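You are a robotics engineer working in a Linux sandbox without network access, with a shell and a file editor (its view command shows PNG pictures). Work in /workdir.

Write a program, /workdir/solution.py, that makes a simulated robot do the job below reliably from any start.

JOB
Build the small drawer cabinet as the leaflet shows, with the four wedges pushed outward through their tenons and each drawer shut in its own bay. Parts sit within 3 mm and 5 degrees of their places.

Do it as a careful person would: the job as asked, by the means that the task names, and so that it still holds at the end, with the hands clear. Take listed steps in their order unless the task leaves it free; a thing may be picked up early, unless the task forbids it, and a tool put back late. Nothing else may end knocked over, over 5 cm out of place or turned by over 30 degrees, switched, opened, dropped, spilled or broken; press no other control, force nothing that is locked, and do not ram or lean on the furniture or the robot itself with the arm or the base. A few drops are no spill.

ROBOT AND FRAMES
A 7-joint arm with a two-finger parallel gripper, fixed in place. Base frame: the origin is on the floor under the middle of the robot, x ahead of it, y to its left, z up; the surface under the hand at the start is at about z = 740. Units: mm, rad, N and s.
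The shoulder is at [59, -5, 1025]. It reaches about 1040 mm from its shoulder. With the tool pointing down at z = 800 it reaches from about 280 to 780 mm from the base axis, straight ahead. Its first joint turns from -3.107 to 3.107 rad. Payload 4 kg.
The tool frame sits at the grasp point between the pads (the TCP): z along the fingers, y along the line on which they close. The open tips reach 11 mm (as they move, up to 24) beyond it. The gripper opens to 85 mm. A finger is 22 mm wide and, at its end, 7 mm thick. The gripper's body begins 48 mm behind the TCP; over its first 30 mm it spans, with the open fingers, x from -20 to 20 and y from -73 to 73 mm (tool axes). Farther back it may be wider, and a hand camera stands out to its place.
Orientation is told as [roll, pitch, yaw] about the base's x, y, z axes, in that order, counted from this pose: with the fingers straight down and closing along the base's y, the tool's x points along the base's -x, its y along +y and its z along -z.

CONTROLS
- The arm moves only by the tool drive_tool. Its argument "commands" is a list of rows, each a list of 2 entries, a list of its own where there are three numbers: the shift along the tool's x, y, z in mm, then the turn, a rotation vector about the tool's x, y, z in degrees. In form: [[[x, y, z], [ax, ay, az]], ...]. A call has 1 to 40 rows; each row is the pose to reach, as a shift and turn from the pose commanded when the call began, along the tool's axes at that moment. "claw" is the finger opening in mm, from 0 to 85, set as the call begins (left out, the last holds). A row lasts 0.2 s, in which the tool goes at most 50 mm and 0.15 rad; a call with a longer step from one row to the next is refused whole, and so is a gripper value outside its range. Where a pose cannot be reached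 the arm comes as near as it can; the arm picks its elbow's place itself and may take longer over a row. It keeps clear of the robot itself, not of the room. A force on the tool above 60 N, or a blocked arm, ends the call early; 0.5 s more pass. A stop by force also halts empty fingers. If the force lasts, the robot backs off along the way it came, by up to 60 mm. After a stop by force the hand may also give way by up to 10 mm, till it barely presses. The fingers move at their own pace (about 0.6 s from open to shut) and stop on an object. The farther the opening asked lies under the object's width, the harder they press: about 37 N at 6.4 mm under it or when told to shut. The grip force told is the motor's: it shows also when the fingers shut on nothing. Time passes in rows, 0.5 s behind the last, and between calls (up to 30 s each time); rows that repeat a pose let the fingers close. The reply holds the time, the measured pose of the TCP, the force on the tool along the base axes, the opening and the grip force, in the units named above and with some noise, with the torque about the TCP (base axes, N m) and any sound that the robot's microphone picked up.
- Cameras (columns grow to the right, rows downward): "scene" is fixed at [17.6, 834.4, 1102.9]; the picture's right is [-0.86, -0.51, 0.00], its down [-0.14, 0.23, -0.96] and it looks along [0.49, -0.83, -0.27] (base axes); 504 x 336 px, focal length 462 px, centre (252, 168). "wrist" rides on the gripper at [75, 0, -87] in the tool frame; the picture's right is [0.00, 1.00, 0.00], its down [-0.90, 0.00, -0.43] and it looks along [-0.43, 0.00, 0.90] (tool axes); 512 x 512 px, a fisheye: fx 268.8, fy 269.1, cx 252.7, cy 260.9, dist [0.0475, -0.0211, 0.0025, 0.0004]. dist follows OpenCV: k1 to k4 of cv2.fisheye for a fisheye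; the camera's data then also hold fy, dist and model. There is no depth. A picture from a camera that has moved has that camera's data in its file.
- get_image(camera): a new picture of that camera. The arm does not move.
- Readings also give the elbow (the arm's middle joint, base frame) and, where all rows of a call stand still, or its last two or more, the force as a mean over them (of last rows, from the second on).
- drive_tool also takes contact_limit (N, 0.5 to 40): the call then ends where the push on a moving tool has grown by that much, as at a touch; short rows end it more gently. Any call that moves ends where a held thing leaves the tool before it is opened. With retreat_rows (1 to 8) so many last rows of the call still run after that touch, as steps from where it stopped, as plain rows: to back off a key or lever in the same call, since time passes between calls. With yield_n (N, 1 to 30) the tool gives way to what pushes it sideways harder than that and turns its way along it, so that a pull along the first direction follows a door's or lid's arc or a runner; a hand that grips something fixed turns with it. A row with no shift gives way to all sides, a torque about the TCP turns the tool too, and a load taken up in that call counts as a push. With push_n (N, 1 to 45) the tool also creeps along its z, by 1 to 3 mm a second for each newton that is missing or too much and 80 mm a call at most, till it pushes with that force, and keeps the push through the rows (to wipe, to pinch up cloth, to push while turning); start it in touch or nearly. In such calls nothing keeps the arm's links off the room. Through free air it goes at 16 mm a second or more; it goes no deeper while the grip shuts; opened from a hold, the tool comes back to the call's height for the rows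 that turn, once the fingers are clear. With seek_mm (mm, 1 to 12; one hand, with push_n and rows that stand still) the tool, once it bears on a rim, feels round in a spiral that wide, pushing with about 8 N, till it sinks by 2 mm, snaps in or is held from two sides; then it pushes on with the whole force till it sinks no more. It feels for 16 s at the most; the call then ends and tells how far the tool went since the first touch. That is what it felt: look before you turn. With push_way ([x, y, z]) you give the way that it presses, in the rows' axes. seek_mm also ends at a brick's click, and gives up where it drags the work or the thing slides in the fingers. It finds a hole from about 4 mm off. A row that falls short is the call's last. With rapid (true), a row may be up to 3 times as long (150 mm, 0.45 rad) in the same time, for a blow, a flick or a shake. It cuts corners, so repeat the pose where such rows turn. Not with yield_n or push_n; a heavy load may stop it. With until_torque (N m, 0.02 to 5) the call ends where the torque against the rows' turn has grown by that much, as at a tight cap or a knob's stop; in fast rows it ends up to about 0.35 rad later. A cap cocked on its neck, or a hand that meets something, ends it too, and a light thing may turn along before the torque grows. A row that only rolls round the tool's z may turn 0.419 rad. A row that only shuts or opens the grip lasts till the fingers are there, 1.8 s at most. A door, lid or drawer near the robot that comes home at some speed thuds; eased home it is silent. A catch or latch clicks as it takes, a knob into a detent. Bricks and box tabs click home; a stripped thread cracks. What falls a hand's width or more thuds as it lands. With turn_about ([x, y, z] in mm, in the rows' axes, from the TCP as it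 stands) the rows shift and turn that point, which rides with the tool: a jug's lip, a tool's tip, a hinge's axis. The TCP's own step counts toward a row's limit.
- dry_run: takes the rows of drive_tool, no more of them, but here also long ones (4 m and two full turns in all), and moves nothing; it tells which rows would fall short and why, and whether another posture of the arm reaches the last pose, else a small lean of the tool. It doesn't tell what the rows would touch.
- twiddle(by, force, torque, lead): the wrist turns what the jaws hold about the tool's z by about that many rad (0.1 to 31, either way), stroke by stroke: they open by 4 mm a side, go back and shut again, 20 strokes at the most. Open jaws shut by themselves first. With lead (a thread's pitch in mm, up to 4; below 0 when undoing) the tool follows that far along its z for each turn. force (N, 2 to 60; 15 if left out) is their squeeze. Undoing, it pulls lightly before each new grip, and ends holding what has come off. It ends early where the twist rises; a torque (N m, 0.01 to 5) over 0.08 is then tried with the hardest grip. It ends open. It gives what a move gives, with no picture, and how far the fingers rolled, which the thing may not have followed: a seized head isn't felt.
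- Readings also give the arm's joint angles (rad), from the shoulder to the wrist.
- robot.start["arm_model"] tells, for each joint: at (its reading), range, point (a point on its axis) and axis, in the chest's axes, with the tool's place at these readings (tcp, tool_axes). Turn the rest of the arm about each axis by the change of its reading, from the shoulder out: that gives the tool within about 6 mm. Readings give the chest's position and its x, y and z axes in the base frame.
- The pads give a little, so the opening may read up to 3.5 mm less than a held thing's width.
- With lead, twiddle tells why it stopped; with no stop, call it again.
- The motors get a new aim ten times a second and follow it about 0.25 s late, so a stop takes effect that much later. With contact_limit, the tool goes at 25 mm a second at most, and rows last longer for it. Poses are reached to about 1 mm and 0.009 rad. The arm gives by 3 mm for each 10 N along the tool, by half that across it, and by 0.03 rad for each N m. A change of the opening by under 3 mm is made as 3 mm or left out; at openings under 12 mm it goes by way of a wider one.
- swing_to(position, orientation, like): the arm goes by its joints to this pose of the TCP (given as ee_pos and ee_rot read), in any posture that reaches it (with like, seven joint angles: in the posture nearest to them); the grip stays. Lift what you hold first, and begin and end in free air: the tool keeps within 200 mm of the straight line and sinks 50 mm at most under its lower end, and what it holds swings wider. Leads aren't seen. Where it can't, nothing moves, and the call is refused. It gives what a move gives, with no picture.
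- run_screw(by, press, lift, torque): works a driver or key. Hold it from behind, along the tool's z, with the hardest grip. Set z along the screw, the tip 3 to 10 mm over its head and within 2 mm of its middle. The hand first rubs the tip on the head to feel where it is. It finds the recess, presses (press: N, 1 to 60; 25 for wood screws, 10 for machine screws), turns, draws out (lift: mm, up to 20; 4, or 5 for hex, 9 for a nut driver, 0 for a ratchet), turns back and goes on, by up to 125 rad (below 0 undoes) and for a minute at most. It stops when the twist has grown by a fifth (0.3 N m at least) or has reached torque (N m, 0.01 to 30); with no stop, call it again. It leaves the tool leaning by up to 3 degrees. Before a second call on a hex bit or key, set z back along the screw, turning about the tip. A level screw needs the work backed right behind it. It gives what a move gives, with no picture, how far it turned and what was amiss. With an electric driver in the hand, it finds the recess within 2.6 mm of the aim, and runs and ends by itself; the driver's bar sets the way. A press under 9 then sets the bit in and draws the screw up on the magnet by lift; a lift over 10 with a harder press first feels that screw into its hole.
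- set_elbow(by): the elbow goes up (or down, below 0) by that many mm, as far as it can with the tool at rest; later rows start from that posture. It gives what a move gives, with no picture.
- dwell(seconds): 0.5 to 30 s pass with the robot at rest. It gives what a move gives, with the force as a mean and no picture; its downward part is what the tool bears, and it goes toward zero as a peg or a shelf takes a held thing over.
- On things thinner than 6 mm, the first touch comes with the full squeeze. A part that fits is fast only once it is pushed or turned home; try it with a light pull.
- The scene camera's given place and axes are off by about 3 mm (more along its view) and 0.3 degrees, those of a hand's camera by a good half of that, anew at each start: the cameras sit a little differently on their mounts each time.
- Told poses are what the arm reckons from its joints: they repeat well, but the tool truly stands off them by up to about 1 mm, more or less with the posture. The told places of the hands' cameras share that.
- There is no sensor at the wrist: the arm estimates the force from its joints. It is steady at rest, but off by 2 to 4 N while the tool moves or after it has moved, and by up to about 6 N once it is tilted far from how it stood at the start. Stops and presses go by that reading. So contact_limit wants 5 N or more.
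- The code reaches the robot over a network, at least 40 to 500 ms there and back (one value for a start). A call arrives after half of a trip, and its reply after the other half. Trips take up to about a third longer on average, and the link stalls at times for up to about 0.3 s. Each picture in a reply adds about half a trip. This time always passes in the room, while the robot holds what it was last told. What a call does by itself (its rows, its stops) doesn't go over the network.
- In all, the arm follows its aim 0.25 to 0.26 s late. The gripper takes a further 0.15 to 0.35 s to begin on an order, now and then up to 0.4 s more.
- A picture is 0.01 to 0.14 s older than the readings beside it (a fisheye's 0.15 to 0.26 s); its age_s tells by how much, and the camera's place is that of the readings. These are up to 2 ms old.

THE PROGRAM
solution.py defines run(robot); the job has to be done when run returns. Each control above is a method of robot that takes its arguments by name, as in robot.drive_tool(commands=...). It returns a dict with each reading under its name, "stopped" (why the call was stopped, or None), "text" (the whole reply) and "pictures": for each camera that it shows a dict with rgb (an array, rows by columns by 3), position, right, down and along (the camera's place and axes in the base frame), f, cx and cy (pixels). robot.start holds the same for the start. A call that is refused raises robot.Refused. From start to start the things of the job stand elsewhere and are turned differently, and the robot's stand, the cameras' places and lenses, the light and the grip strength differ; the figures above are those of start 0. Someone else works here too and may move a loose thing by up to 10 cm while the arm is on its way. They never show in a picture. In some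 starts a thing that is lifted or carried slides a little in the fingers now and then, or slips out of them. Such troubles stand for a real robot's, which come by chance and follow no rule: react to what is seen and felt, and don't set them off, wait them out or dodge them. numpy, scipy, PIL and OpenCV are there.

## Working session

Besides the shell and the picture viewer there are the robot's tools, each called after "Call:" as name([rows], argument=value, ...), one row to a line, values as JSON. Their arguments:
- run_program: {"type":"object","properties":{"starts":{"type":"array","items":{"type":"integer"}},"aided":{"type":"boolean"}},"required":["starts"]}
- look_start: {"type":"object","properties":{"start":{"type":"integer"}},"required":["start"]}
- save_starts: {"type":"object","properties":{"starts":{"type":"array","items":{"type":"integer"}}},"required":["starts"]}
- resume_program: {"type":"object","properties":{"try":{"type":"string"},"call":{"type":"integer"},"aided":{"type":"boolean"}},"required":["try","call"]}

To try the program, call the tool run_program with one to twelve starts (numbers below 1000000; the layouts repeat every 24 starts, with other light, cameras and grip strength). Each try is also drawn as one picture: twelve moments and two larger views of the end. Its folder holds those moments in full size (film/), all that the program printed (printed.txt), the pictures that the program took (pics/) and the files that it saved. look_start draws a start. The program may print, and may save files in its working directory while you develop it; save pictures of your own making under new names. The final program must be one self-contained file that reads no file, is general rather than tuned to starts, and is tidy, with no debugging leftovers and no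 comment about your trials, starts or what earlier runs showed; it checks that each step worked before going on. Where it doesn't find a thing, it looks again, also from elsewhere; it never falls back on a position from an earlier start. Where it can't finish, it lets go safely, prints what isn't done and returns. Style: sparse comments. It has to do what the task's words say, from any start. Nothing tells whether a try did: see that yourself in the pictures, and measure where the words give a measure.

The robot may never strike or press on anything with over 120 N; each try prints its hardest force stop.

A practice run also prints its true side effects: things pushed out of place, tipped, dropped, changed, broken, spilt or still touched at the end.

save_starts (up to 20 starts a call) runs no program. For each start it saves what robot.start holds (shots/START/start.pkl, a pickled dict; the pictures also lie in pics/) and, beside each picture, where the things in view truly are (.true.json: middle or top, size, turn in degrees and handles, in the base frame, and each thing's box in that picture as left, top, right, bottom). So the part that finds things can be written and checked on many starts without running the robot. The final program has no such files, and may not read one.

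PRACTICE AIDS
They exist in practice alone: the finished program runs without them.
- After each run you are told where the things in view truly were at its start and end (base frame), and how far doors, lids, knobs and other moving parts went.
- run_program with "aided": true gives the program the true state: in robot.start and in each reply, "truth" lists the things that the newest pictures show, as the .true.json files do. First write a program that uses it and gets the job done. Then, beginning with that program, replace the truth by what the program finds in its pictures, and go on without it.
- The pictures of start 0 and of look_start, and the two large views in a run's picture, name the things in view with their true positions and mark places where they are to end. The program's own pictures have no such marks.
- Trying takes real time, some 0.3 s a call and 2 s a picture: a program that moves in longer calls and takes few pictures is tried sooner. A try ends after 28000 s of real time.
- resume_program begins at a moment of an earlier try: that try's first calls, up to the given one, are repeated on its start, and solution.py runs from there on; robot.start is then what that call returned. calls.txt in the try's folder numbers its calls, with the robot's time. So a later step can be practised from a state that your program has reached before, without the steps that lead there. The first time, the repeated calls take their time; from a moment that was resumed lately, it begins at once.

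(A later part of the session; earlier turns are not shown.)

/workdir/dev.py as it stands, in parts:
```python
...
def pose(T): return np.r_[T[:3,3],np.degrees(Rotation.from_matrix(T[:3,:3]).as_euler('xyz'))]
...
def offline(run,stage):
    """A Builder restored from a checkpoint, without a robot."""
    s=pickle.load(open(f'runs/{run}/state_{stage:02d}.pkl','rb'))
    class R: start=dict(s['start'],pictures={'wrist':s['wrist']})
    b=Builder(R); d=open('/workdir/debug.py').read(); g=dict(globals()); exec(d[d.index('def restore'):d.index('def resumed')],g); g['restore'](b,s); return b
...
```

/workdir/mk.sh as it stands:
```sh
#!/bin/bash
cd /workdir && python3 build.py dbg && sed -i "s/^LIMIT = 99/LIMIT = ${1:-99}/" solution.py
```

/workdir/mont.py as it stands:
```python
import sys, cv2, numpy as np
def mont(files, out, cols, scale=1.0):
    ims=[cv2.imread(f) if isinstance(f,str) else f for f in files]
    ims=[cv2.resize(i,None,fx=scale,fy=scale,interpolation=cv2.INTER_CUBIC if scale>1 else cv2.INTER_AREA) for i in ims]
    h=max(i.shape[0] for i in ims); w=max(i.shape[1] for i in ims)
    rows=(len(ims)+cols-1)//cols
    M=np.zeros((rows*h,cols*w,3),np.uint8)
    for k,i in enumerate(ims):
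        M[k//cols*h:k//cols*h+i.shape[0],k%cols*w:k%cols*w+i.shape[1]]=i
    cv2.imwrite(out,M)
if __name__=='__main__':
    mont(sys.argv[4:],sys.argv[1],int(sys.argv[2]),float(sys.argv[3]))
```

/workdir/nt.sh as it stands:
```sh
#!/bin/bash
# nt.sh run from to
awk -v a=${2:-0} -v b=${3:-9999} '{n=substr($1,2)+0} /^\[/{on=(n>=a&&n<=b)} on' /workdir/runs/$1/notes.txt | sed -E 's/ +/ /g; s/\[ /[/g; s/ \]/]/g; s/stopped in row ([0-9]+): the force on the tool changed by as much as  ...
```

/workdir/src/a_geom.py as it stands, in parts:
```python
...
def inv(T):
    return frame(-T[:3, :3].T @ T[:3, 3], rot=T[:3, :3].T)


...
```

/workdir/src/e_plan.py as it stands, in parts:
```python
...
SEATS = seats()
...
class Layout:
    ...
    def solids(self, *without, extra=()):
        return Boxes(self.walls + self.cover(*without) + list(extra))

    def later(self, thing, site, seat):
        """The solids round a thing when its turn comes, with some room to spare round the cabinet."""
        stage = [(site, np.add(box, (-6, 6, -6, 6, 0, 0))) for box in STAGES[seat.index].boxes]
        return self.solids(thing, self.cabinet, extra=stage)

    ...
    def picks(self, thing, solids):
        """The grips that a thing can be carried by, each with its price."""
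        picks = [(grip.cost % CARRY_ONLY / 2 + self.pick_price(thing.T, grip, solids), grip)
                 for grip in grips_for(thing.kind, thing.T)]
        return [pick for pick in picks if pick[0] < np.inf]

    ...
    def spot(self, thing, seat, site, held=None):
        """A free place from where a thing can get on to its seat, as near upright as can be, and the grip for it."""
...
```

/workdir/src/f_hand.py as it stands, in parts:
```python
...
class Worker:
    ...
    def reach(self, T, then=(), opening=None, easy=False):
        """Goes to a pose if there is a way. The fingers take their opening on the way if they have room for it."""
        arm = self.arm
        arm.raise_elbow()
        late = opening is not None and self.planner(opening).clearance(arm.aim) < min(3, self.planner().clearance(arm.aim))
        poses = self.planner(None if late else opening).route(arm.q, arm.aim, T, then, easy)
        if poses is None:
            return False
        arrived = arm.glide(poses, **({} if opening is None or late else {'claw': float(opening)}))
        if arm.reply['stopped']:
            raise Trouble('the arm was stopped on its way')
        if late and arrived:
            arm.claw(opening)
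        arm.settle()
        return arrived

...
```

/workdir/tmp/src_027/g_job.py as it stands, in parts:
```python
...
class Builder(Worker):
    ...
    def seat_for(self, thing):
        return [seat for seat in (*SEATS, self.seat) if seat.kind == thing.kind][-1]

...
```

Call:
run_program(starts=[2,3,4,5,6,7,8,9], aided=true)

```text
start 2: the program ran to its end; ended at 1245 s after 510 calls; force stops 0; side effects: none; picture: runs/030_start2/film.png
truly, at the start (base frame, mm): cabinet plinth middle [532.0, 277.0, 752.0], turned -45.0 degrees; left cabinet side middle [277.0, 605.0, 850.0], turned -45.0 degrees; right cabinet side middle [313.0, 570.0, 850.0], turned -45.0 degrees; white back panel middle [620.0, 366.0, 822.0], turned -45.0 degrees; brown divider middle [349.0, 533.0, 775.0], turned -45.0 degrees; brown divider middle [380.0, 502.0, 775.0], turned -45.0 degrees; brown divider middle [412.0, 471.0, 775.0], turned -45.0 degrees; brown divider middle [443.0, 440.0, 775.0], turned -45.0 degrees; lipped shelf middle [711.0, -64.0, 751.0], turned 127.0 degrees; lipped shelf middle [723.0, 97.0, 751.0], turned -45.0 degrees; crested top board middle [859.0, 125.0, 769.0], turned -45.0 degrees; dark wedge middle [575.0, 348.0, 748.0], turned 139.0 degrees; dark wedge middle [614.0, 67.0, 748.0], turned -20.0 degrees; dark wedge middle [428.0, 225.0, 748.0], turned -27.0 degrees; dark wedge middle [507.0, 120.0, 748.0], turned -35.0 degrees; blue drawer middle [166.0, 554.0, 760.0], turned -148.0 degrees
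truly, at the end (base frame, mm): cabinet plinth middle [531.0, 278.0, 752.0], turned -25.0 degrees; left cabinet side middle [436.0, 323.0, 851.0], turned -25.0 degrees; right cabinet side middle [626.0, 233.0, 851.0], turned -25.0 degrees; crested top board middle [531.0, 278.0, 945.0], turned -25.0 degrees; dark wedge middle [575.0, 348.0, 748.0], turned 139.0 degrees; dark wedge middle [447.0, 339.0, 936.0], turned 155.0 degrees; dark wedge middle [615.0, 216.0, 936.0], turned -25.0 degrees; dark wedge middle [632.0, 253.0, 936.0], turned -25.0 degrees; blue drawer middle [166.0, 554.0, 760.0], turned -148.0 degrees; red drawer middle [321.0, 351.0, 760.0], turned 135.0 degrees; yellow drawer middle [476.0, 642.0, 760.0], turned 109.0 degrees
Stopped: there is no way to move the wedge on. Not done: wedge, blue drawer, red drawer, yellow drawer

start 3: the program ran to its end; ended at 2005 s after 817 calls; force stops 0; side effects: kc drawer0 on the floor; picture: runs/030_start3/film.png
truly, at the start (base frame, mm): cabinet plinth middle [583.0, 216.0, 752.0], turned -46.0 degrees; left cabinet side middle [312.0, 499.0, 850.0], turned -45.0 degrees; right cabinet side middle [348.0, 464.0, 850.0], turned -45.0 degrees; white back panel middle [655.0, 260.0, 822.0], turned -45.0 degrees; brown divider middle [385.0, 427.0, 775.0], turned -45.0 degrees; brown divider middle [416.0, 396.0, 775.0], turned -45.0 degrees; brown divider middle [447.0, 365.0, 775.0], turned -45.0 degrees; brown divider middle [478.0, 334.0, 775.0], turned -45.0 degrees; lipped shelf middle [758.0, -166.0, 751.0], turned 146.0 degrees; lipped shelf middle [794.0, -5.0, 751.0], turned -43.0 degrees; crested top board middle [917.0, 78.0, 769.0], turned -38.0 degrees; dark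 wedge middle [542.0, 83.0, 748.0], turned 149.0 degrees; dark wedge middle [473.0, 72.0, 748.0], turned -84.0 degrees; dark wedge middle [636.0, -69.0, 748.0], turned 147.0 degrees; blue drawer middle [204.0, 362.0, 760.0], turned 154.0 degrees; red drawer middle [301.0, 320.0, 760.0], turned -35.0 degrees
truly, at the end (base frame, mm): cabinet plinth middle [605.0, 168.0, 752.0], turned -35.0 degrees; left cabinet side middle [519.0, 228.0, 850.0], turned -35.0 degrees; right cabinet side middle [692.0, 109.0, 851.0], turned -35.0 degrees; brown divider middle [604.0, 167.0, 891.0], turned 146.0 degrees; brown divider middle [604.0, 167.0, 836.0], turned -34.0 degrees; brown divider middle [575.0, 186.0, 781.0], turned 146.0 degrees; brown divider middle [632.0, 146.0, 781.0], turned 145.0 degrees; lipped shelf middle [602.0, 165.0, 873.0], turned -34.0 degrees; lipped shelf middle [603.0, 164.0, 818.0], turned -35.0 degrees; crested top board middle [606.0, 169.0, 945.0], turned -35.0 degrees; dark wedge middle [678.0, 95.0, 936.0], turned -35.0 degrees; dark wedge middle [699.0, 128.0, 936.0], turned -35.0 degrees; dark wedge middle [515.0, 206.0, 936.0], turned 144.0 degrees; dark wedge middle [533.0, 243.0, 936.0], turned 146.0 degrees; red drawer middle [385.0, 260.0, 760.0], turned -30.0 degrees; yellow drawer middle [435.0, 195.0, 760.0], turned 60.0 degrees
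Stopped: the yellow drawer is nowhere to be seen. Not done: blue drawer, red drawer, yellow drawer

start 4: the program ran to its end; ended at 715 s after 270 calls; force stops 0; side effects: none; picture: runs/030_start4/film.png
truly, at the start (base frame, mm): cabinet plinth middle [614.0, 230.0, 752.0], turned 128.0 degrees; left cabinet side middle [383.0, 570.0, 850.0], turned -45.0 degrees; right cabinet side middle [419.0, 535.0, 850.0], turned -45.0 degrees; white back panel middle [726.0, 330.0, 822.0], turned -45.0 degrees; brown divider middle [455.0, 498.0, 775.0], turned -45.0 degrees; brown divider middle [486.0, 467.0, 775.0], turned -45.0 degrees; brown divider middle [518.0, 436.0, 775.0], turned -45.0 degrees; brown divider middle [549.0, 404.0, 775.0], turned -45.0 degrees; lipped shelf middle [756.0, -25.0, 751.0], turned -54.0 degrees; lipped shelf middle [849.0, 59.0, 751.0], turned -44.0 degrees; crested top board middle [939.0, 133.0, 769.0], turned -45.0 degrees; dark wedge middle [533.0, 161.0, 748.0], turned -62.0 degrees; dark wedge middle [735.0, 242.0, 748.0], turned 136.0 degrees; dark wedge middle [602.0, 81.0, 748.0], turned 160.0 degrees; blue drawer middle [282.0, 460.0, 760.0], turned -116.0 degrees; red drawer middle [360.0, 387.0, 760.0], turned 136.0 degrees
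truly, at the end (base frame, mm): cabinet plinth middle [583.0, 235.0, 752.0], turned -25.0 degrees; left cabinet side middle [488.0, 279.0, 850.0], turned -25.0 degrees; right cabinet side middle [678.0, 190.0, 850.0], turned -25.0 degrees; white back panel middle [599.0, 269.0, 840.0], turned -25.0 degrees; brown divider middle [455.0, 498.0, 775.0], turned -45.0 degrees; brown divider middle [486.0, 467.0, 775.0], turned -45.0 degrees; brown divider middle [516.0, 241.0, 768.0], turned 86.0 degrees; brown divider middle [549.0, 404.0, 775.0], turned -45.0 degrees; lipped shelf middle [756.0, -25.0, 751.0], turned -54.0 degrees; lipped shelf middle [849.0, 59.0, 751.0], turned -44.0 degrees; crested top board middle [939.0, 133.0, 769.0], turned -45.0 degrees; dark wedge middle [651.0, 56.0, 748.0], turned -135.0 degrees; dark wedge middle [601.0, 361.0, 748.0], turned 165.0 degrees; dark wedge middle [856.0, 372.0, 748.0], turned -142.0 degrees; dark wedge middle [602.0, 81.0, 748.0], turned 160.0 degrees; blue drawer middle [282.0, 460.0, 760.0], turned -116.0 degrees
Stopped: there is no way to move the divider on. Not done: bottom divider, bottom divider, lower shelf, lower divider, upper shelf, upper divider, top, wedge, wedge, wedge, wedge, blue drawer, red drawer, yellow drawer

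start 5: the program ran to its end; ended at 1029 s after 422 calls; force stops 0; side effects: none; picture: runs/030_start5/film.png
truly, at the start (base frame, mm): cabinet plinth middle [583.0, 243.0, 752.0], turned -61.0 degrees; left cabinet side middle [313.0, 570.0, 850.0], turned -45.0 degrees; right cabinet side middle [348.0, 535.0, 850.0], turned -45.0 degrees; white back panel middle [655.0, 330.0, 822.0], turned -45.0 degrees; brown divider middle [385.0, 498.0, 775.0], turned -45.0 degrees; brown divider middle [416.0, 467.0, 775.0], turned -45.0 degrees; brown divider middle [447.0, 436.0, 775.0], turned -45.0 degrees; brown divider middle [478.0, 404.0, 775.0], turned -45.0 degrees; lipped shelf middle [703.0, -20.0, 751.0], turned -45.0 degrees; lipped shelf middle [769.0, 52.0, 751.0], turned -45.0 degrees; crested top board middle [899.0, 91.0, 769.0], turned -42.0 degrees; dark wedge middle [524.0, 44.0, 748.0], turned -38.0 degrees; dark wedge middle [502.0, 123.0, 748.0], turned -68.0 degrees; dark wedge middle [430.0, 218.0, 748.0], turned -113.0 degrees; blue drawer middle [191.0, 566.0, 760.0], turned 49.0 degrees; red drawer middle [256.0, 440.0, 760.0], turned -101.0 degrees
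truly, at the end (base frame, mm): cabinet plinth middle [584.0, 243.0, 752.0], turned -35.0 degrees; left cabinet side middle [498.0, 303.0, 850.0], turned -35.0 degrees; right cabinet side middle [670.0, 183.0, 850.0], turned -35.0 degrees; white back panel middle [605.0, 274.0, 840.0], turned -35.0 degrees; brown divider middle [385.0, 498.0, 775.0], turned -45.0 degrees; brown divider middle [416.0, 467.0, 775.0], turned -45.0 degrees; brown divider middle [554.0, 261.0, 781.0], turned -35.0 degrees; brown divider middle [610.0, 221.0, 781.0], turned -35.0 degrees; lipped shelf middle [703.0, -20.0, 751.0], turned -45.0 degrees; crested top board middle [899.0, 91.0, 769.0], turned -42.0 degrees; dark wedge middle [740.0, 263.0, 748.0], turned 100.0 degrees; dark wedge middle [524.0, 47.0, 748.0], turned -36.0 degrees; dark wedge middle [502.0, 123.0, 748.0], turned -68.0 degrees; dark wedge middle [430.0, 218.0, 748.0], turned -113.0 degrees; blue drawer middle [191.0, 566.0, 760.0], turned 49.0 degrees; red drawer middle [256.0, 440.0, 760.0], turned -101.0 degrees
Stopped: the shelf is nowhere to be seen. Not done: lower shelf, lower divider, upper shelf, upper divider, top, wedge, wedge, wedge, wedge, blue drawer, red drawer, yellow drawer

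start 6: the program ran to its end; ended at 1339 s after 555 calls; force stops 0; side effects: none; picture: runs/030_start6/film.png
truly, at the start (base frame, mm): cabinet plinth middle [551.0, 256.0, 752.0], turned -38.0 degrees; left cabinet side middle [277.0, 605.0, 850.0], turned -45.0 degrees; right cabinet side middle [313.0, 570.0, 850.0], turned -45.0 degrees; white back panel middle [620.0, 366.0, 822.0], turned -45.0 degrees; brown divider middle [349.0, 533.0, 775.0], turned -45.0 degrees; brown divider middle [380.0, 502.0, 775.0], turned -45.0 degrees; brown divider middle [412.0, 471.0, 775.0], turned -45.0 degrees; brown divider middle [443.0, 440.0, 775.0], turned -45.0 degrees; lipped shelf middle [651.0, -1.0, 751.0], turned -47.0 degrees; lipped shelf middle [784.0, 36.0, 751.0], turned -33.0 degrees; crested top board middle [890.0, 128.0, 769.0], turned 135.0 degrees; dark wedge middle [569.0, 515.0, 748.0], turned 108.0 degrees; dark wedge middle [514.0, 121.0, 748.0], turned -58.0 degrees; dark wedge middle [435.0, 210.0, 748.0], turned 128.0 degrees; blue drawer middle [155.0, 532.0, 760.0], turned -87.0 degrees; red drawer middle [286.0, 425.0, 760.0], turned -40.0 degrees
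truly, at the end (base frame, mm): cabinet plinth middle [546.0, 253.0, 752.0], turned -34.0 degrees; left cabinet side middle [458.0, 312.0, 850.0], turned -34.0 degrees; right cabinet side middle [633.0, 195.0, 850.0], turned -34.0 degrees; brown divider middle [559.0, 241.0, 874.0], turned 107.0 degrees; brown divider middle [544.0, 251.0, 836.0], turned -34.0 degrees; brown divider middle [516.0, 270.0, 781.0], turned -34.0 degrees; brown divider middle [573.0, 232.0, 781.0], turned -34.0 degrees; lipped shelf middle [542.0, 249.0, 817.0], turned -34.0 degrees; lipped shelf middle [542.0, 248.0, 872.0], turned -33.0 degrees; crested top board middle [545.0, 253.0, 945.0], turned 146.0 degrees; dark wedge middle [569.0, 515.0, 748.0], turned 108.0 degrees; dark wedge middle [640.0, 214.0, 936.0], turned -33.0 degrees; dark wedge middle [472.0, 327.0, 936.0], turned 146.0 degrees; dark wedge middle [577.0, 335.0, 748.0], turned -95.0 degrees; blue drawer middle [155.0, 532.0, 760.0], turned -87.0 degrees; red drawer middle [286.0, 425.0, 760.0], turned -40.0 degrees
Stopped: there is no way to move the wedge on. Not done: wedge, wedge, blue drawer, red drawer, yellow drawer

start 7: the program ran to its end; ended at 2527 s after 1085 calls; force stops 0; side effects: none; picture: runs/030_start7/film.png
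truly, at the start (base frame, mm): cabinet plinth middle [301.0, 314.0, 752.0], turned 141.0 degrees; left cabinet side middle [65.0, 676.0, 850.0], turned -45.0 degrees; right cabinet side middle [100.0, 641.0, 850.0], turned -45.0 degrees; white back panel middle [408.0, 436.0, 822.0], turned -45.0 degrees; brown divider middle [137.0, 604.0, 775.0], turned -45.0 degrees; brown divider middle [168.0, 573.0, 775.0], turned -45.0 degrees; brown divider middle [199.0, 542.0, 775.0], turned -45.0 degrees; brown divider middle [230.0, 511.0, 775.0], turned -45.0 degrees; lipped shelf middle [460.0, 72.0, 751.0], turned -46.0 degrees; lipped shelf middle [536.0, 162.0, 751.0], turned -49.0 degrees; crested top board middle [651.0, 246.0, 769.0], turned -53.0 degrees; dark wedge middle [141.0, 409.0, 748.0], turned -104.0 degrees; dark wedge middle [47.0, 404.0, 748.0], turned 132.0 degrees; dark wedge middle [200.0, 278.0, 748.0], turned -28.0 degrees; dark wedge middle [451.0, 293.0, 748.0], turned -34.0 degrees; blue drawer middle [-99.0, 601.0, 760.0], turned -110.0 degrees
truly, at the end (base frame, mm): cabinet plinth middle [298.0, 312.0, 752.0], turned 142.0 degrees; left cabinet side middle [382.0, 247.0, 851.0], turned 142.0 degrees; right cabinet side middle [215.0, 376.0, 851.0], turned 142.0 degrees; white back panel middle [276.0, 281.0, 840.0], turned 142.0 degrees; lipped shelf middle [301.0, 315.0, 873.0], turned 142.0 degrees; lipped shelf middle [302.0, 315.0, 818.0], turned 142.0 degrees; crested top board middle [298.0, 311.0, 945.0], turned -38.0 degrees; dark wedge middle [205.0, 357.0, 936.0], turned 142.0 degrees; dark wedge middle [230.0, 390.0, 936.0], turned 142.0 degrees; dark wedge middle [390.0, 265.0, 936.0], turned -38.0 degrees; dark wedge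 middle [366.0, 233.0, 936.0], turned -38.0 degrees; blue drawer middle [361.0, 279.0, 784.0], turned 142.0 degrees; red drawer middle [306.0, 321.0, 784.0], turned 142.0 degrees; yellow drawer middle [251.0, 363.0, 784.0], turned 142.0 degrees

start 8: the program ran to its end; ended at 1729 s after 792 calls; force stops 0; side effects: kc drawer0 on the floor; picture: runs/030_start8/film.png
truly, at the start (base frame, mm): cabinet plinth middle [568.0, 248.0, 752.0], turned -47.0 degrees; left cabinet side middle [312.0, 570.0, 850.0], turned -45.0 degrees; right cabinet side middle [348.0, 535.0, 850.0], turned -45.0 degrees; white back panel middle [655.0, 330.0, 822.0], turned -45.0 degrees; brown divider middle [385.0, 498.0, 775.0], turned -45.0 degrees; brown divider middle [416.0, 467.0, 775.0], turned -45.0 degrees; brown divider middle [447.0, 436.0, 775.0], turned -45.0 degrees; brown divider middle [478.0, 405.0, 775.0], turned -45.0 degrees; lipped shelf middle [693.0, -12.0, 751.0], turned -49.0 degrees; lipped shelf middle [775.0, 62.0, 751.0], turned -41.0 degrees; crested top board middle [886.0, 170.0, 769.0], turned -62.0 degrees; dark wedge middle [423.0, 253.0, 748.0], turned -149.0 degrees; dark wedge middle [621.0, -47.0, 748.0], turned 115.0 degrees; dark wedge middle [541.0, 139.0, 748.0], turned 99.0 degrees; dark wedge middle [498.0, 93.0, 748.0], turned -53.0 degrees; blue drawer middle [169.0, 549.0, 760.0], turned -114.0 degrees
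truly, at the end (base frame, mm): cabinet plinth middle [607.0, 253.0, 752.0], turned -38.0 degrees; left cabinet side middle [524.0, 317.0, 850.0], turned -37.0 degrees; right cabinet side middle [690.0, 189.0, 851.0], turned -38.0 degrees; brown divider middle [605.0, 251.0, 891.0], turned -38.0 degrees; brown divider middle [605.0, 251.0, 836.0], turned 142.0 degrees; brown divider middle [578.0, 271.0, 781.0], turned -38.0 degrees; brown divider middle [633.0, 229.0, 781.0], turned -38.0 degrees; lipped shelf middle [604.0, 249.0, 872.0], turned -37.0 degrees; lipped shelf middle [603.0, 249.0, 817.0], turned -37.0 degrees; crested top board middle [607.0, 253.0, 945.0], turned -38.0 degrees; dark wedge middle [673.0, 177.0, 936.0], turned -36.0 degrees; dark wedge middle [540.0, 330.0, 936.0], turned 143.0 degrees; dark wedge middle [516.0, 299.0, 936.0], turned 143.0 degrees; dark wedge middle [700.0, 207.0, 936.0], turned -37.0 degrees; blue drawer middle [-195.0, 254.0, 20.0], turned -78.0 degrees; red drawer middle [250.0, 427.0, 760.0], turned 151.0 degrees
Stopped: the blue drawer is nowhere to be seen. Not done: blue drawer, red drawer, yellow drawer

start 9: the program ran to its end; ended at 1661 s after 746 calls; force stops 0; side effects: none; picture: runs/030_start9/film.png
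truly, at the start (base frame, mm): cabinet plinth middle [506.0, 314.0, 752.0], turned -44.0 degrees; left cabinet side middle [242.0, 641.0, 850.0], turned -45.0 degrees; right cabinet side middle [277.0, 605.0, 850.0], turned -45.0 degrees; white back panel middle [585.0, 401.0, 822.0], turned -45.0 degrees; brown divider middle [314.0, 569.0, 775.0], turned -45.0 degrees; brown divider middle [345.0, 537.0, 775.0], turned -45.0 degrees; brown divider middle [376.0, 506.0, 775.0], turned -45.0 degrees; brown divider middle [407.0, 475.0, 775.0], turned -45.0 degrees; lipped shelf middle [626.0, 35.0, 751.0], turned -34.0 degrees; lipped shelf middle [714.0, 130.0, 751.0], turned -40.0 degrees; crested top board middle [776.0, 244.0, 769.0], turned -46.0 degrees; dark wedge middle [171.0, 523.0, 748.0], turned -133.0 degrees; dark wedge middle [480.0, 189.0, 748.0], turned 85.0 degrees; dark wedge middle [203.0, 430.0, 748.0], turned 81.0 degrees; dark wedge middle [420.0, 269.0, 748.0], turned 100.0 degrees; blue drawer middle [405.0, 692.0, 760.0], turned 4.0 degrees
truly, at the end (base frame, mm): cabinet plinth middle [476.0, 284.0, 752.0], turned -5.0 degrees; left cabinet side middle [371.0, 293.0, 850.0], turned -5.0 degrees; right cabinet side middle [581.0, 275.0, 850.0], turned -5.0 degrees; white back panel middle [479.0, 322.0, 840.0], turned -5.0 degrees; lipped shelf middle [476.0, 279.0, 872.0], turned -5.0 degrees; lipped shelf middle [475.0, 279.0, 817.0], turned -5.0 degrees; crested top board middle [476.0, 284.0, 945.0], turned -5.0 degrees; dark wedge middle [575.0, 256.0, 936.0], turned -5.0 degrees; dark wedge middle [372.0, 273.0, 936.0], turned 175.0 degrees; dark wedge middle [375.0, 313.0, 936.0], turned 175.0 degrees; dark wedge middle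 [579.0, 295.0, 936.0], turned -5.0 degrees; blue drawer middle [405.0, 278.0, 784.0], turned -5.0 degrees; red drawer middle [475.0, 271.0, 784.0], turned -5.0 degrees; yellow drawer middle [544.0, 266.0, 784.0], turned -5.0 degrees
```

```bash
cd /workdir; cat > gr.sh <<'E'
#!/bin/bash
# gr.sh batch: the drops and troubles of a batch, short
for d in /workdir/runs/$1_start${2:-*}; do echo "== $(basename $d)"; grep -E 'DROP|TROUBLE|examine|no route|no view|REFUSED|SLID|REDO|MISS|FAILED|left the tool.*xx|Error' $d/notes.txt | grep -v 'was stopped on its way' | sed -E "s/\['.*//; s/ +/ /g; s/([0-9])\. /\1 /g; s/\[ /[/g; s/ gap .*//" | awk '{k=$0; sub(/^\[[0-9]+ [0-9]+\] /,"",k); if(k!=p) print; p=k}' | cut -c1-${W:-130}; done
E
chmod +x gr.sh; ./gr.sh 030
```

```text
== 030_start2
[145 337] REDO
[196 447] DROP divider [441 440 863.]
[218 485] examine [1.15, 1.2] 0.0 [442 440 748 0 1 135.] err [-1.3 0 -2.6] 180 tilt 0
[250 589] DROP shelf [746 -50 821.]
[250 589] TROUBLE the shelf has slipped out 
[270 635] examine [1.28, 1.3] 0.07 [708 -65 740 -0 -0 127.] err [-1 1 0.4] -0 tilt 0
[370 875] DROP wedge [648 79 977.]
[393 918] examine [1.25, 1.41] 0.0 [664 75 738 -1 2 -110.] err [-0.7 1.6 -1.9] -0 tilt 0
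[404 946] examine [1.25, 1.41, 1.11] 0.0 [664 75 738 -1 2 -110.] err [-0.7 1.6 -1.9] -0 tilt 0
[474 1112] TROUBLE there is no way to move the wedge on 
[509 1234] FAILED there is no way to move the wedge on
== 030_start3
[159 393] DROP shelf [766 -29 840.]
[182 445] examine [1.19, 1.18] 0.07 [795 -1 740 -0 0 -44.] err [0.1 0.1 0.4] -0 tilt 0
[196 501] DROP shelf [767 -24 841.]
[219 550] examine [1.18, 1.19] 0.07 [794 -1 740 0 -0 -43.] err [0.4 -0.1 0.4] 0 tilt 0
[295 749] DROP divider [599 159 992.]
[317 785] examine [0.99, 1.08] 0.0 [597 158 876 17 -1 146.] err [-0.6 0.6 -0.8] -179 tilt 17
[347 866] DROP top [907 86 848.]
[368 920] examine [1.4, 1.42] 0.07 [917 79 740 -0 0 142.] err [0.5 -0.1 -0.1] -180 tilt 0
[552 1363] examine [0.99, 1.12] 0.0 [303 274 779 -90 0 -72.] err [0.7 -0.2 -0.1] 0 tilt 90
[564 1423] DROP blue drawer [328 282 869.]
[566 1435] REFUSED it found no way there; nothing moved
[590 1482] examine [0.91, 0.97] 0.0 [429 199 740 0 0 61.] true?
[597 1522] TROUBLE something has been moved 
[611 1553] TROUBLE (gone) yellow drawer
[727 1771] examine [0.6, 0.48] 0.0 [634 103 797 -77 3 -34.] true?
[738 1796] examine [0.6, 0.48, 0.37] 0.0 [634 103 797 -77 3 -34.] 
[816 1985] FAILED the yellow drawer is nowhere to be seen
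== 030_start4
[20 37] no view
[64 148] DROP wedge [599 356 801.]
[65 151] TROUBLE the wedge has slipped out 
[88 190] examine [1.4, 1.41] 0.07 [600 362 740 -0 0 76.] err [0.7 0.9 -0.1] 1 tilt 0
[101 233] examine [1.35, 1.41, 1.33] 0.0 [600 363 738 1 -1 77.] err [0.9 2.1 -1.9] 2 tilt 0
[160 379] TROUBLE something is in the way of the back 
[233 639] DROP divider [535 216 1038.]
[255 674] examine [1.17, 1.17] 0.0 [499 257 766 106 90 63.] err [1.1 -0.3 -1.8] -23 tilt 90
[257 685] TROUBLE there is no way to move the divider on 
[269 706] FAILED there is no way to move the divider on
== 030_start5
[106 272] TROUBLE the wedge has moved 
[113 294] no route [744.77 237.57 807.84 180 -40 100.16] [0.44 1.07 -0.33 0.59 0.62 1.42 1.81]
[115 307] TROUBLE the arm finds no way 
[119 323] no route [744.88 238.11 807.84 -180 -40 100.28] [0.53 1.05 0.02 0.6 0.31 1.37 1.91]
[121 335] TROUBLE the arm finds no way 
[152 410] DROP divider [366 347 863.]
[174 455] examine [1.21, 1.21] 0.0 [370 380 741 0 53 36.] err [0.5 -0.5 -0.9] -180 tilt 54
[181 491] no route [306.64 405.54 814.17 180 -46 -44.84] [1.14 0.79 0.49 1.48 -0.4 1.09 0.08]
[209 551] examine [1.21, 1.12] 0.07 [318 395 740 0 0 135.] err [0.2 -0.5 -0.6] 0 tilt 0
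[239 629] DROP shelf [600 -32 840.]
[421 1021] FAILED the shelf is nowhere to be seen
== 030_start6
[119 292] REDO
[202 468] TROUBLE the shelf has moved 
[257 583] DROP top [886 125 845.]
[279 628] examine [1.4, 1.35] 0.0 [889 128 739 -0 0 135.] err [-0.7 -0 -1.1] -0 tilt 0
[313 723] examine [1.39, 1.33] 0.0 [883 130 739 -0 0 135.] err [-0.5 0.1 -1.1] 0 tilt 0
[393 908] examine [1.14, 1.37] 0.0 [456 160 738 -0 -4 39.] err [-0.8 0.5 -1.7] 1 tilt 0
[407 941] examine [1.16, 1.37, 1.37] 0.0 [456 160 738 -0 -4 39.] err [-0.8 0.5 -1.8] 1 tilt 0
[441 1032] examine [1.22, 1.36] 0.0 [518 116 738 -0 -2 75.] err [-0.5 1 -2.2] -0 tilt 0
[452 1067] examine [1.22, 1.36, 1.34] 0.0 [518 116 738 -0 -2 75.] err [-0.5 1 -2.2] -0 tilt 0
[506 1214] DROP wedge [597 359 988.]
[529 1269] examine [1.23, 1.19] 0.0 [572 332 750 28 -21 159.] err [-0.4 0.1 -2.2] -11 tilt 33
[539 1290] examine [1.23, 1.19, 1.17] 0.0 [572 332 750 28 -21 160.] err [-0.4 -1 -2.1] -10 tilt 32
[541 1311] TROUBLE there is no way to move the wedge on 
[554 1333] FAILED there is no way to move the wedge on
== 030_start7
[127 273] DROP divider [256 526 853.]
[151 314] examine [1.15, 1.11] 0.0 [215 548 765 -11 89 -47.] err [-2.6 0.5 -2.3] -134 tilt 90
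[187 402] examine [1.09, 1.17] 0.0 [302 481 738 -0 1 135.] 
[234 529] DROP shelf [641 259 943.]
[256 576] examine [1.16, 1.13] 0.0 [621 292 773 -30 -3 16.] err [-0.9 -0.5 -1.5] 0 tilt 31
[273 629] MISS False
[300 687] DROP divider [167 572 861.]
[322 718] examine [1.05, 1.05] 0.05 [167 572 748 0 0 -46.] err [-1.2 -0.2 -2.2] 0 tilt 0
[333 769] TROUBLE the wedge could not be gripped 
[355 816] examine [1.12, 1.34] 0.0 [124 342 737 -1 0 -124.] err [-1.6 -1.1 -2.6] 0 tilt 0
[365 843] examine [1.12, 1.34, 1.31] 0.0 [124 342 737 -1 0 -124.] err [-1.6 -1.1 -2.6] 0 tilt 0
[375 888] no route [35.31 570.42 813.98 180 -25 -45 ] [1.04 0.99 -1.14 1.87 1.03 1.47 3.06]
[418 1002] MISS False
[500 1171] DROP wedge [300 490 861.]
[522 1209] examine [1.33, 1.35] 0.0 [307 505 738 -0 -2 -48.] err [-1.2 -0.7 -2.4] 0 tilt 0
[532 1240] examine [1.33, 1.35, 1.37] 0.0 [306 506 738 -1 1 -49.] err [-1.5 -0.3 -2.1] -1 tilt 0
[623 1425] no route [40.67 565.04 806.5 180 0 -44.5 ] [1.61 0.91 0.26 1.24 -0.5 1.29 -0.68]
[633 1460] DROP wedge [349 297 988.]
[656 1498] examine [0.99, 1.33] 0.05 [366 284 932 -114 -90 0.] err [-0.4 -0.3 -0.9] 4 tilt 90
[666 1525] examine [0.99, 1.33, 1.24] 0.05 [366 284 932 -114 -90 0.] err [-0.4 -0.3 -0.9] 4 tilt 90
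[699 1600] examine [1.24, 1.32] 0.0 [486 365 743 17 -89 119.] err [-1.9 0.5 -2.4] -17 tilt 90
[711 1635] examine [1.24, 1.32, 1.34] 0.0 [486 366 743 -141 -90 -83.] err [-2.2 1 -2.1] 141 tilt 90
[720 1670] DROP wedge [500 352 819.]
[742 1706] examine [1.22, 1.13] 0.05 [497 340 751 -172 -1 -34.] err [-0.9 0.5 -0.6] 180 tilt 171
[752 1731] examine [1.22, 1.11, 1.32] 0.05 [498 340 750 -172 1 -33.] err [-0.8 0.7 -1.6] -179 tilt 171
[786 1811] examine [1.2, 1.25] 0.05 [507 350 745 103 -90 0.] err [-0.9 0.1 0 ] 4 tilt 90
[797 1835] examine [1.13, 1.25, 1.36] 0.0 [507 350 743 -158 -89 -99.] err [-1.1 0.2 -2.1] 158 tilt 90
[832 1911] examine [1.21, 1.35] 0.0 [512 340 738 -1 1 -47.] err [-1.3 0.4 -2.2] 0 tilt 0
[843 1939] examine [1.21, 1.35, 1.39] 0.0 [511 341 738 -1 2 -47.] err [-1.3 0.9 -2.1] 0 tilt 0
[882 2026] no route [-122.04 608.63 816.22 180 24 160 ] [1.74 0.86 -0.26 1.32 0.23 1 -0.74]
[884 2040] TROUBLE the arm finds no way 
[890 2063] no route [-121.68 609.3 816.22 -180 24 159.85] [1.81 1.13 0.13 0.68 -0.26 1.66 -0.41]
[892 2077] TROUBLE the arm finds no way 
[896 2098] no route [-118.35 608.29 815.88 -180 18 159.9 ] [1.81 1.13 0.12 0.67 -0.25 1.66 -0.42]
[898 2113] TROUBLE the arm finds no way 
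[902 2135] no route [-92.61 598.98 813.43 180 0 -20.14] [1.85 1.13 0.27 0.68 -0.38 1.68 -0.37]
[926 2198] DROP blue drawer [137 542 840.]
[948 2234] examine [1.38, 1.32] 0.0 [169 532 762 1 -1 -90.] err [-1.9 -0.8 -1.7] -0 tilt 0
[995 2340] DROP red drawer [358 494 821.]
[1017 2381] examine [1.27, 1.38] 0.0 [297 489 738 -0 0 44.] err [-0.5 -0.8 -1.8] 0 tilt 0
== 030_start8
[31 59] TROUBLE the plinth has slipped out 
[53 97] examine [1.49, 1.47] 0.07 [568 246 740 -0 0 -47.] err [0.7 -0.8 0.1] 0 tilt 0
[59 128] TROUBLE the plinth has moved 
[88 210] DROP wedge [415 295 842.]
[110 249] examine [1.21, 1.31] 0.05 [442 293 751 -172 2 84.] err [-0.4 -0.5 -4.8] -180 tilt 0
[120 276] examine [1.25, 1.23, 1.28] 0.07 [442 293 740 0 0 -97.] err [0.6 -0.4 -0 ] -1 tilt 0
[276 652] DROP divider [410 459 860.]
[298 682] examine [1.09, 1.18] 0.0 [411 459 757 12 1 136.] err [0.9 -0.5 -1.4] -179 tilt 12
[368 833] DROP top [881 167 847.]
[391 878] examine [1.39, 1.39] 0.07 [886 168 740 -0 0 -62.] err [0.2 -1.8 -0.1] -0 tilt 0
[433 973] MISS True
[531 1153] DROP wedge [593 83 823.]
[531 1153] TROUBLE the wedge has slipped out 
[553 1190] examine [1.35, 1.38] 0.07 [582 93 740 -0 0 51.] err [-0.3 -1.8 -0 ] 1 tilt 0
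[567 1226] examine [1.28, 1.43, 1.42] 0.0 [582 94 739 -0 -3 51.] err [0.1 -1 -1.2] 1 tilt 0
[606 1334] DROP blue drawer [212 426 930.]
[791 1711] FAILED the blue drawer is nowhere to be seen
== 030_start9
[31 80] TROUBLE something has been moved 
[49 127] DROP wedge [427 244 828.]
[71 164] examine [1.28, 1.34] 0.07 [422 272 740 0 -0 11.] err [-0.5 0.5 -0.1] 0 tilt 0
[81 189] examine [1.23, 1.3, 1.39] 0.0 [422 271 738 -0 -2 12.] err [-0.3 0.3 -2 ] 1 tilt 0
[200 481] DROP divider [354 487 808.]
[213 508] REDO
[224 530] DROP divider [437 245 824.]
[228 544] TROUBLE (early) 14.28208940294087
[257 582] examine [1.17, 1.04] 0.05 [376 508 749 0 0 -45.] err [-0.8 0.1 -1.6] 0 tilt 0
[363 810] DROP divider [407 450 1000.]
[385 840] examine [1.12, 1.07] 0.0 [409 450 762 0 0 -27.] err [-0.5 -0.8 -2.2] -0 tilt 0
[460 996] DROP wedge [428 307 986.]
[488 1056] examine [1.1, 1.25] 0.0 [409 308 924 -0 2 85.] err [-0.6 -0.3 -3.6] 0 tilt 0
[499 1090] examine [1.16, 1.19, 1.26] 0.05 [408 309 927 0 0 86.] err [-1.6 -0.5 -1.5] 1 tilt 0
[537 1171] DROP wedge [181 534 838.]
[559 1210] examine [1.02, 1.26] 0.0 [169 519 736 -0 3 139.] err [0.8 -1.7 -3.7] -1 tilt 0
[569 1241] examine [1.02, 1.26, 1.23] 0.0 [169 519 736 -0 3 139.] err [0.8 -1.7 -3.7] -1 tilt 0
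[578 1287] no route [171.44 539.56 811.46 180 -25 -44.85] [0.91 0.75 -0.37 1.7 -0.21 0.62 1.43]
```

```bash
cd /workdir && W=170 ./nt.sh 030_start6 280 345 | grep -v "elbow\|follow"; ./r fin.py runs/030_start7 runs/030_start9 | cut -c1-250
```

```text
[281 654] overlook 0.56 1220 [-0.01 -0.14 0.09] err [-0.3 0.2 0.] -0 t0
[284 662] == top [885.12 124.11 774.41 0.78 0.61] 80 180
[288 670] gripped top gap 66.1 off [0.11 -0.08 -0.15 0.15 -0.15 -0.22] F [2 0.5 0.2]
[290 675] stop stopped in row 5: the held thing left the tool; the commanded pose is now the measured one off 409.3 8.3 [2 -0.8 -0.8] [0.07 1.15 0.37 0.46 -0.83 1.18 0.97
[290 675] TROUBLE the arm was stopped on its way ['build', 'put_in', 'go', 'reach']
[302 695] sighted top 2458 [(1.39, 0), (1.39, 0), (0.94, 0), (0.94, 0), (0.85, 0)] (array([883., 130., 739., -0., 0., 135.]), 'err [-0.5 0.1 -1.1] 0 t0')
[313 723] examine [1.39, 1.33] 0.0 [883 130 739 -0 0 135.] err [-0.5 0.1 -1.1] 0 t0
[315 754] overlook 0.55 1220 [0.59 -0.12 -0.02] err [0.1 -0.3 0.] -0 t0
[317 759] == top [878.84 126.58 774.51 0.79 0.61] 80 180
[321 767] gripped top gap 66.1 off [0.03 0.11 0.03 0 -0.19 0.11] F [2.2 -2.2 0.8]
[324 776] held top 0.37 0.83 175 [-0.04 -0.16 -0.42 -0.03 0.04 0.06] [0.12 -2.37 -7.5 -2.1 0 0.06] err [-0.5 -0.6 5.1] -0 t2 nominal err [-0.6 -0.7 5.5] -0 t2
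[324 776] cabinet 0.61 0.61 407 [-0.36 0.49 0.02 -0.03] [-0.38 0.52 -0.05] err [0.1 0.3 0.] -0 t0
[326 780] held top 0.87 0.87 176 [0.04 -0.01 0.03 0.05 0.03 0.03] [0.03 -0.01 0.04 0.07 0.03 0.03] err [0.4 -0 -1.7] -0 t0 nominal err [0.4 -0.1 -1.8] -0 t0
[326 780] cabinet 0.0 0.0 0 [0 0 0 0.] [0 0 0.] err [0.1 -0.3 0.] -0 t0
[327 782] ready top [-0.15 0.41 0.16 0.09 0.23 -0.2] F [2.8 -0.7 -2.8]
[329 785] held top 0.91 0.91 176 [0.05 -0.03 0.02 0.08 0.02 0.02] [0.05 -0.03 0.04 0.15 0.02 0.02] err [0.1 0.3 -1.4] -0 t0 nominal err [0.1 0.2 -1.4] -0 t0
[329 785] cabinet 0.0 0.0 0 [0 0 0 0.] [0 0 0.] err [0.1 -0.3 0.] -0 t0
[329 785] pushed True F [1.7 -1 -3.6] missing [0.04 -0.05 0.57] lean [0.1 0.13 0.02] err [0.1 0.3 -1.4] -0 t0
[331 787] held top 0.81 0.81 119 [-0.12 0.02 -0.06 0.08 0.02 0.03] [-0.13 0.02 -0 0.2 0.02 0.03] err [0.4 0.2 -1.4] -0 t0 nominal err [0.3 0.3 -1.4] -0 t0
[331 787] cabinet 0.63 0.62 90 [-0.3 0.49 -0.06 -0.04] [-0.56 0.52 -0.05] err [0.2 0.3 -0.1] -0 t0
[331 787] pushed True F [0.9 -1.5 -2.5] missing [-0.28 -0.2 -0.62] lean [0.08 0.1 0.02] err [0.4 0.2 -1.4] -0 t0
[335 793] overlook 0.44 716 [-0.75 0.24 -0.06] err [-0.3 0.3 0.] -0 t0
[335 793] seated top 0.86 0.86 223 [-0.15 -0.22 -0.36 -0.08 0.06 0.17] [-0.12 -0.31 -0.49 -0.15 0.11 0.15] err [-0.3 0.3 -0.8] -0 t0
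[335 793] CHECKPOINT 10 calls 334
[337 798] inspect wedge 0.64 0.25 err [-0.6 -0.2 0.] -1 t0
[337 798] == wedge [505.05 134.48 766.5 -1.02 0.] 24 0
[341 809] gripped wedge gap 9.9 off [-0.13 -0.21 0.5 -0.17 0 0.11] F [2.5 -0.7 0.8]
[345 821] held wedge 0.43 0.43 48 [-0.07 0.08 -0 0 0 -0.01] [-0.06 0.1 0 -0 0 -0.01] err [0.4 0.1 -0.2] -0 t1 nominal err [0.3 0.1 -0.2] -0 t1
[345 821] cabinet 0.66 0.66 186 [0.62 0.11 -0.16 0.08] [0.64 0.02 0.16] err [0.2 0.1 -0.2] -0 t0
030_start7 17 left sid:-1,-0,0 back:-2,1,0 bottom d:-1,-0,-0t180 lower sh:-1,1,0 lower di:-2,1,0 upper sh:-1,2,0 wedge:-0,2,1 wedge:-1,0,1 yellow d:-1,2,0 | unseen []
030_start9 17 lower di:0,2,1 wedge:-2,0,1 wedge:-2,-0,1 blue dra:-1,1,0 | unseen [15, 16]
```

```bash
cd /workdir && grep -E "fetch|site|CHECKPOINT|wedge \[" runs/030_start2/notes.txt | cut -c1-170; ./mk.sh; ./r - <<'E'
from dev import *
for st in (0,2,3,9,10,13):
    b=offline('030_start2',st); L=b.layout; site=L.cabinet.T
    t=min((t for t in L.things if t.kind=='wedge'),key=lambda t:np.linalg.norm(t.centre-(575,348,748)))
    b.seat=SEATS[st]; seat=b.seat_for(t)
    print(st,pose(inv(site)@t.T).round(), 'now',len(L.picks(t,L.solids(t))),'later',len(L.picks(t,L.later(t,site,seat))), 'spot',bool(L.spot(t,seat,site)))
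E
```

```text
[18 32] find wedge [(0.98, 0.73, 0.95), (0.98, 0.72, 0.92), (0.97, 0.74, 0.94), (0.87, 0.72, 0.94), (0.74, 0.58, 0.76), (0.66, 0.21, 0.1), (0.65, 0.21, 0.09), (0.51, 0.21
[18 32] wedge [ 501.12 -141.64    0.      0.      0.    -64.13] err [-1.3  1.   0. ] 1 tilt 0
[18 32] wedge [ 258.18 -161.42    0.      0.      0.    -70.77] err [-1.2  0.7  0. ] 1 tilt 0
[18 32] wedge [ 387.96 -179.99    0.      0.      0.    -79.1 ] err [-1.5  0.9  0. ] 1 tilt 0
[18 32] wedge [275.39  28.84   0.     0.     0.    93.7 ] err [-1.5  0.2  0. ] -0 tilt 0
[27 52] site [294.78 -51.25   0.     0.     0.    20.  ]
[40 81] CHECKPOINT 0 calls 39
[59 126] CHECKPOINT 1 calls 58
[79 182] CHECKPOINT 2 calls 78
[105 244] CHECKPOINT 3 calls 104
[125 289] CHECKPOINT 4 calls 124
[164 372] CHECKPOINT 5 calls 163
[186 421] CHECKPOINT 6 calls 185
[241 567] CHECKPOINT 7 calls 240
[292 703] CHECKPOINT 8 calls 291
[310 743] CHECKPOINT 9 calls 309
[331 794] CHECKPOINT 10 calls 330
[333 799] == wedge [492.44 129.16 766.5   -0.62   0.  ] 24 0
[350 834] ready wedge [ 1.08  0.05 -0.02  0.18  0.   -0.06] F [-1.   0.3 -0.7]
[358 848] CHECKPOINT 11 calls 357
[360 853] == wedge [598.42  72.74 766.5   -0.35   0.  ] 24 0
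[370 875] DROP wedge [648.  79. 977.] gap 0.0
[408 972] == wedge [645.44  79.68 766.71  -0.36   0.19] 24 0
[423 1004] ready wedge [-0.23  0.07 -0.13 -0.01  0.2   0.07] F [1.2 0.7 0.1]
[431 1017] CHECKPOINT 12 calls 430
[433 1021] fetch wedge [ 259.29 -161.73    0.      0.      0.    -72.36] [ 460. -120.    0.    0.    0.  -60.] [423.44 217.07 765.47   1.09   0.7 ] 48
[448 1057] == wedge [583.04 116.12 766.5   -0.27   0.  ] 24 0
[464 1090] ready wedge [-0.81  0.34 -0.08  0.    0.17 -0.05] F [-0.2 -0.2  0.4]
[472 1104] CHECKPOINT 13 calls 471
[474 1112] TROUBLE there is no way to move the wedge on ['build', 'choose', 'fetch']
[479 1129] TROUBLE there is no way to move the wedge on ['build', 'choose', 'fetch']
[483 1143] TROUBLE there is no way to move the wedge on ['build', 'choose', 'fetch']
[489 1164] TROUBLE there is no way to move the wedge on ['build', 'choose', 'fetch']
[493 1178] TROUBLE there is no way to move the wedge on ['build', 'choose', 'fetch']
[499 1200] TROUBLE there is no way to move the wedge on ['build', 'choose', 'fetch']
[505 1221] TROUBLE there is no way to move the wedge on ['build', 'choose', 'fetch']
[509 1234] TROUBLE there is no way to move the wedge on ['build', 'choose', 'fetch']
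2602 lines
0 [ 9. 82.  0.  0.  0. 73.] now 0 later 0 spot False
2 [10. 82.  0.  0.  0. 73.] now 0 later 0 spot False
3 [10. 82.  0.  0.  0. 73.] now 0 later 0 spot False
9 [ 9. 82.  0.  0.  0. 74.] now 0 later 0 spot False
10 [ 8. 82.  0.  0.  0. 74.] now 0 later 0 spot False
13 [ 8. 82.  0.  0.  0. 74.] now 0 later 0 spot False
```

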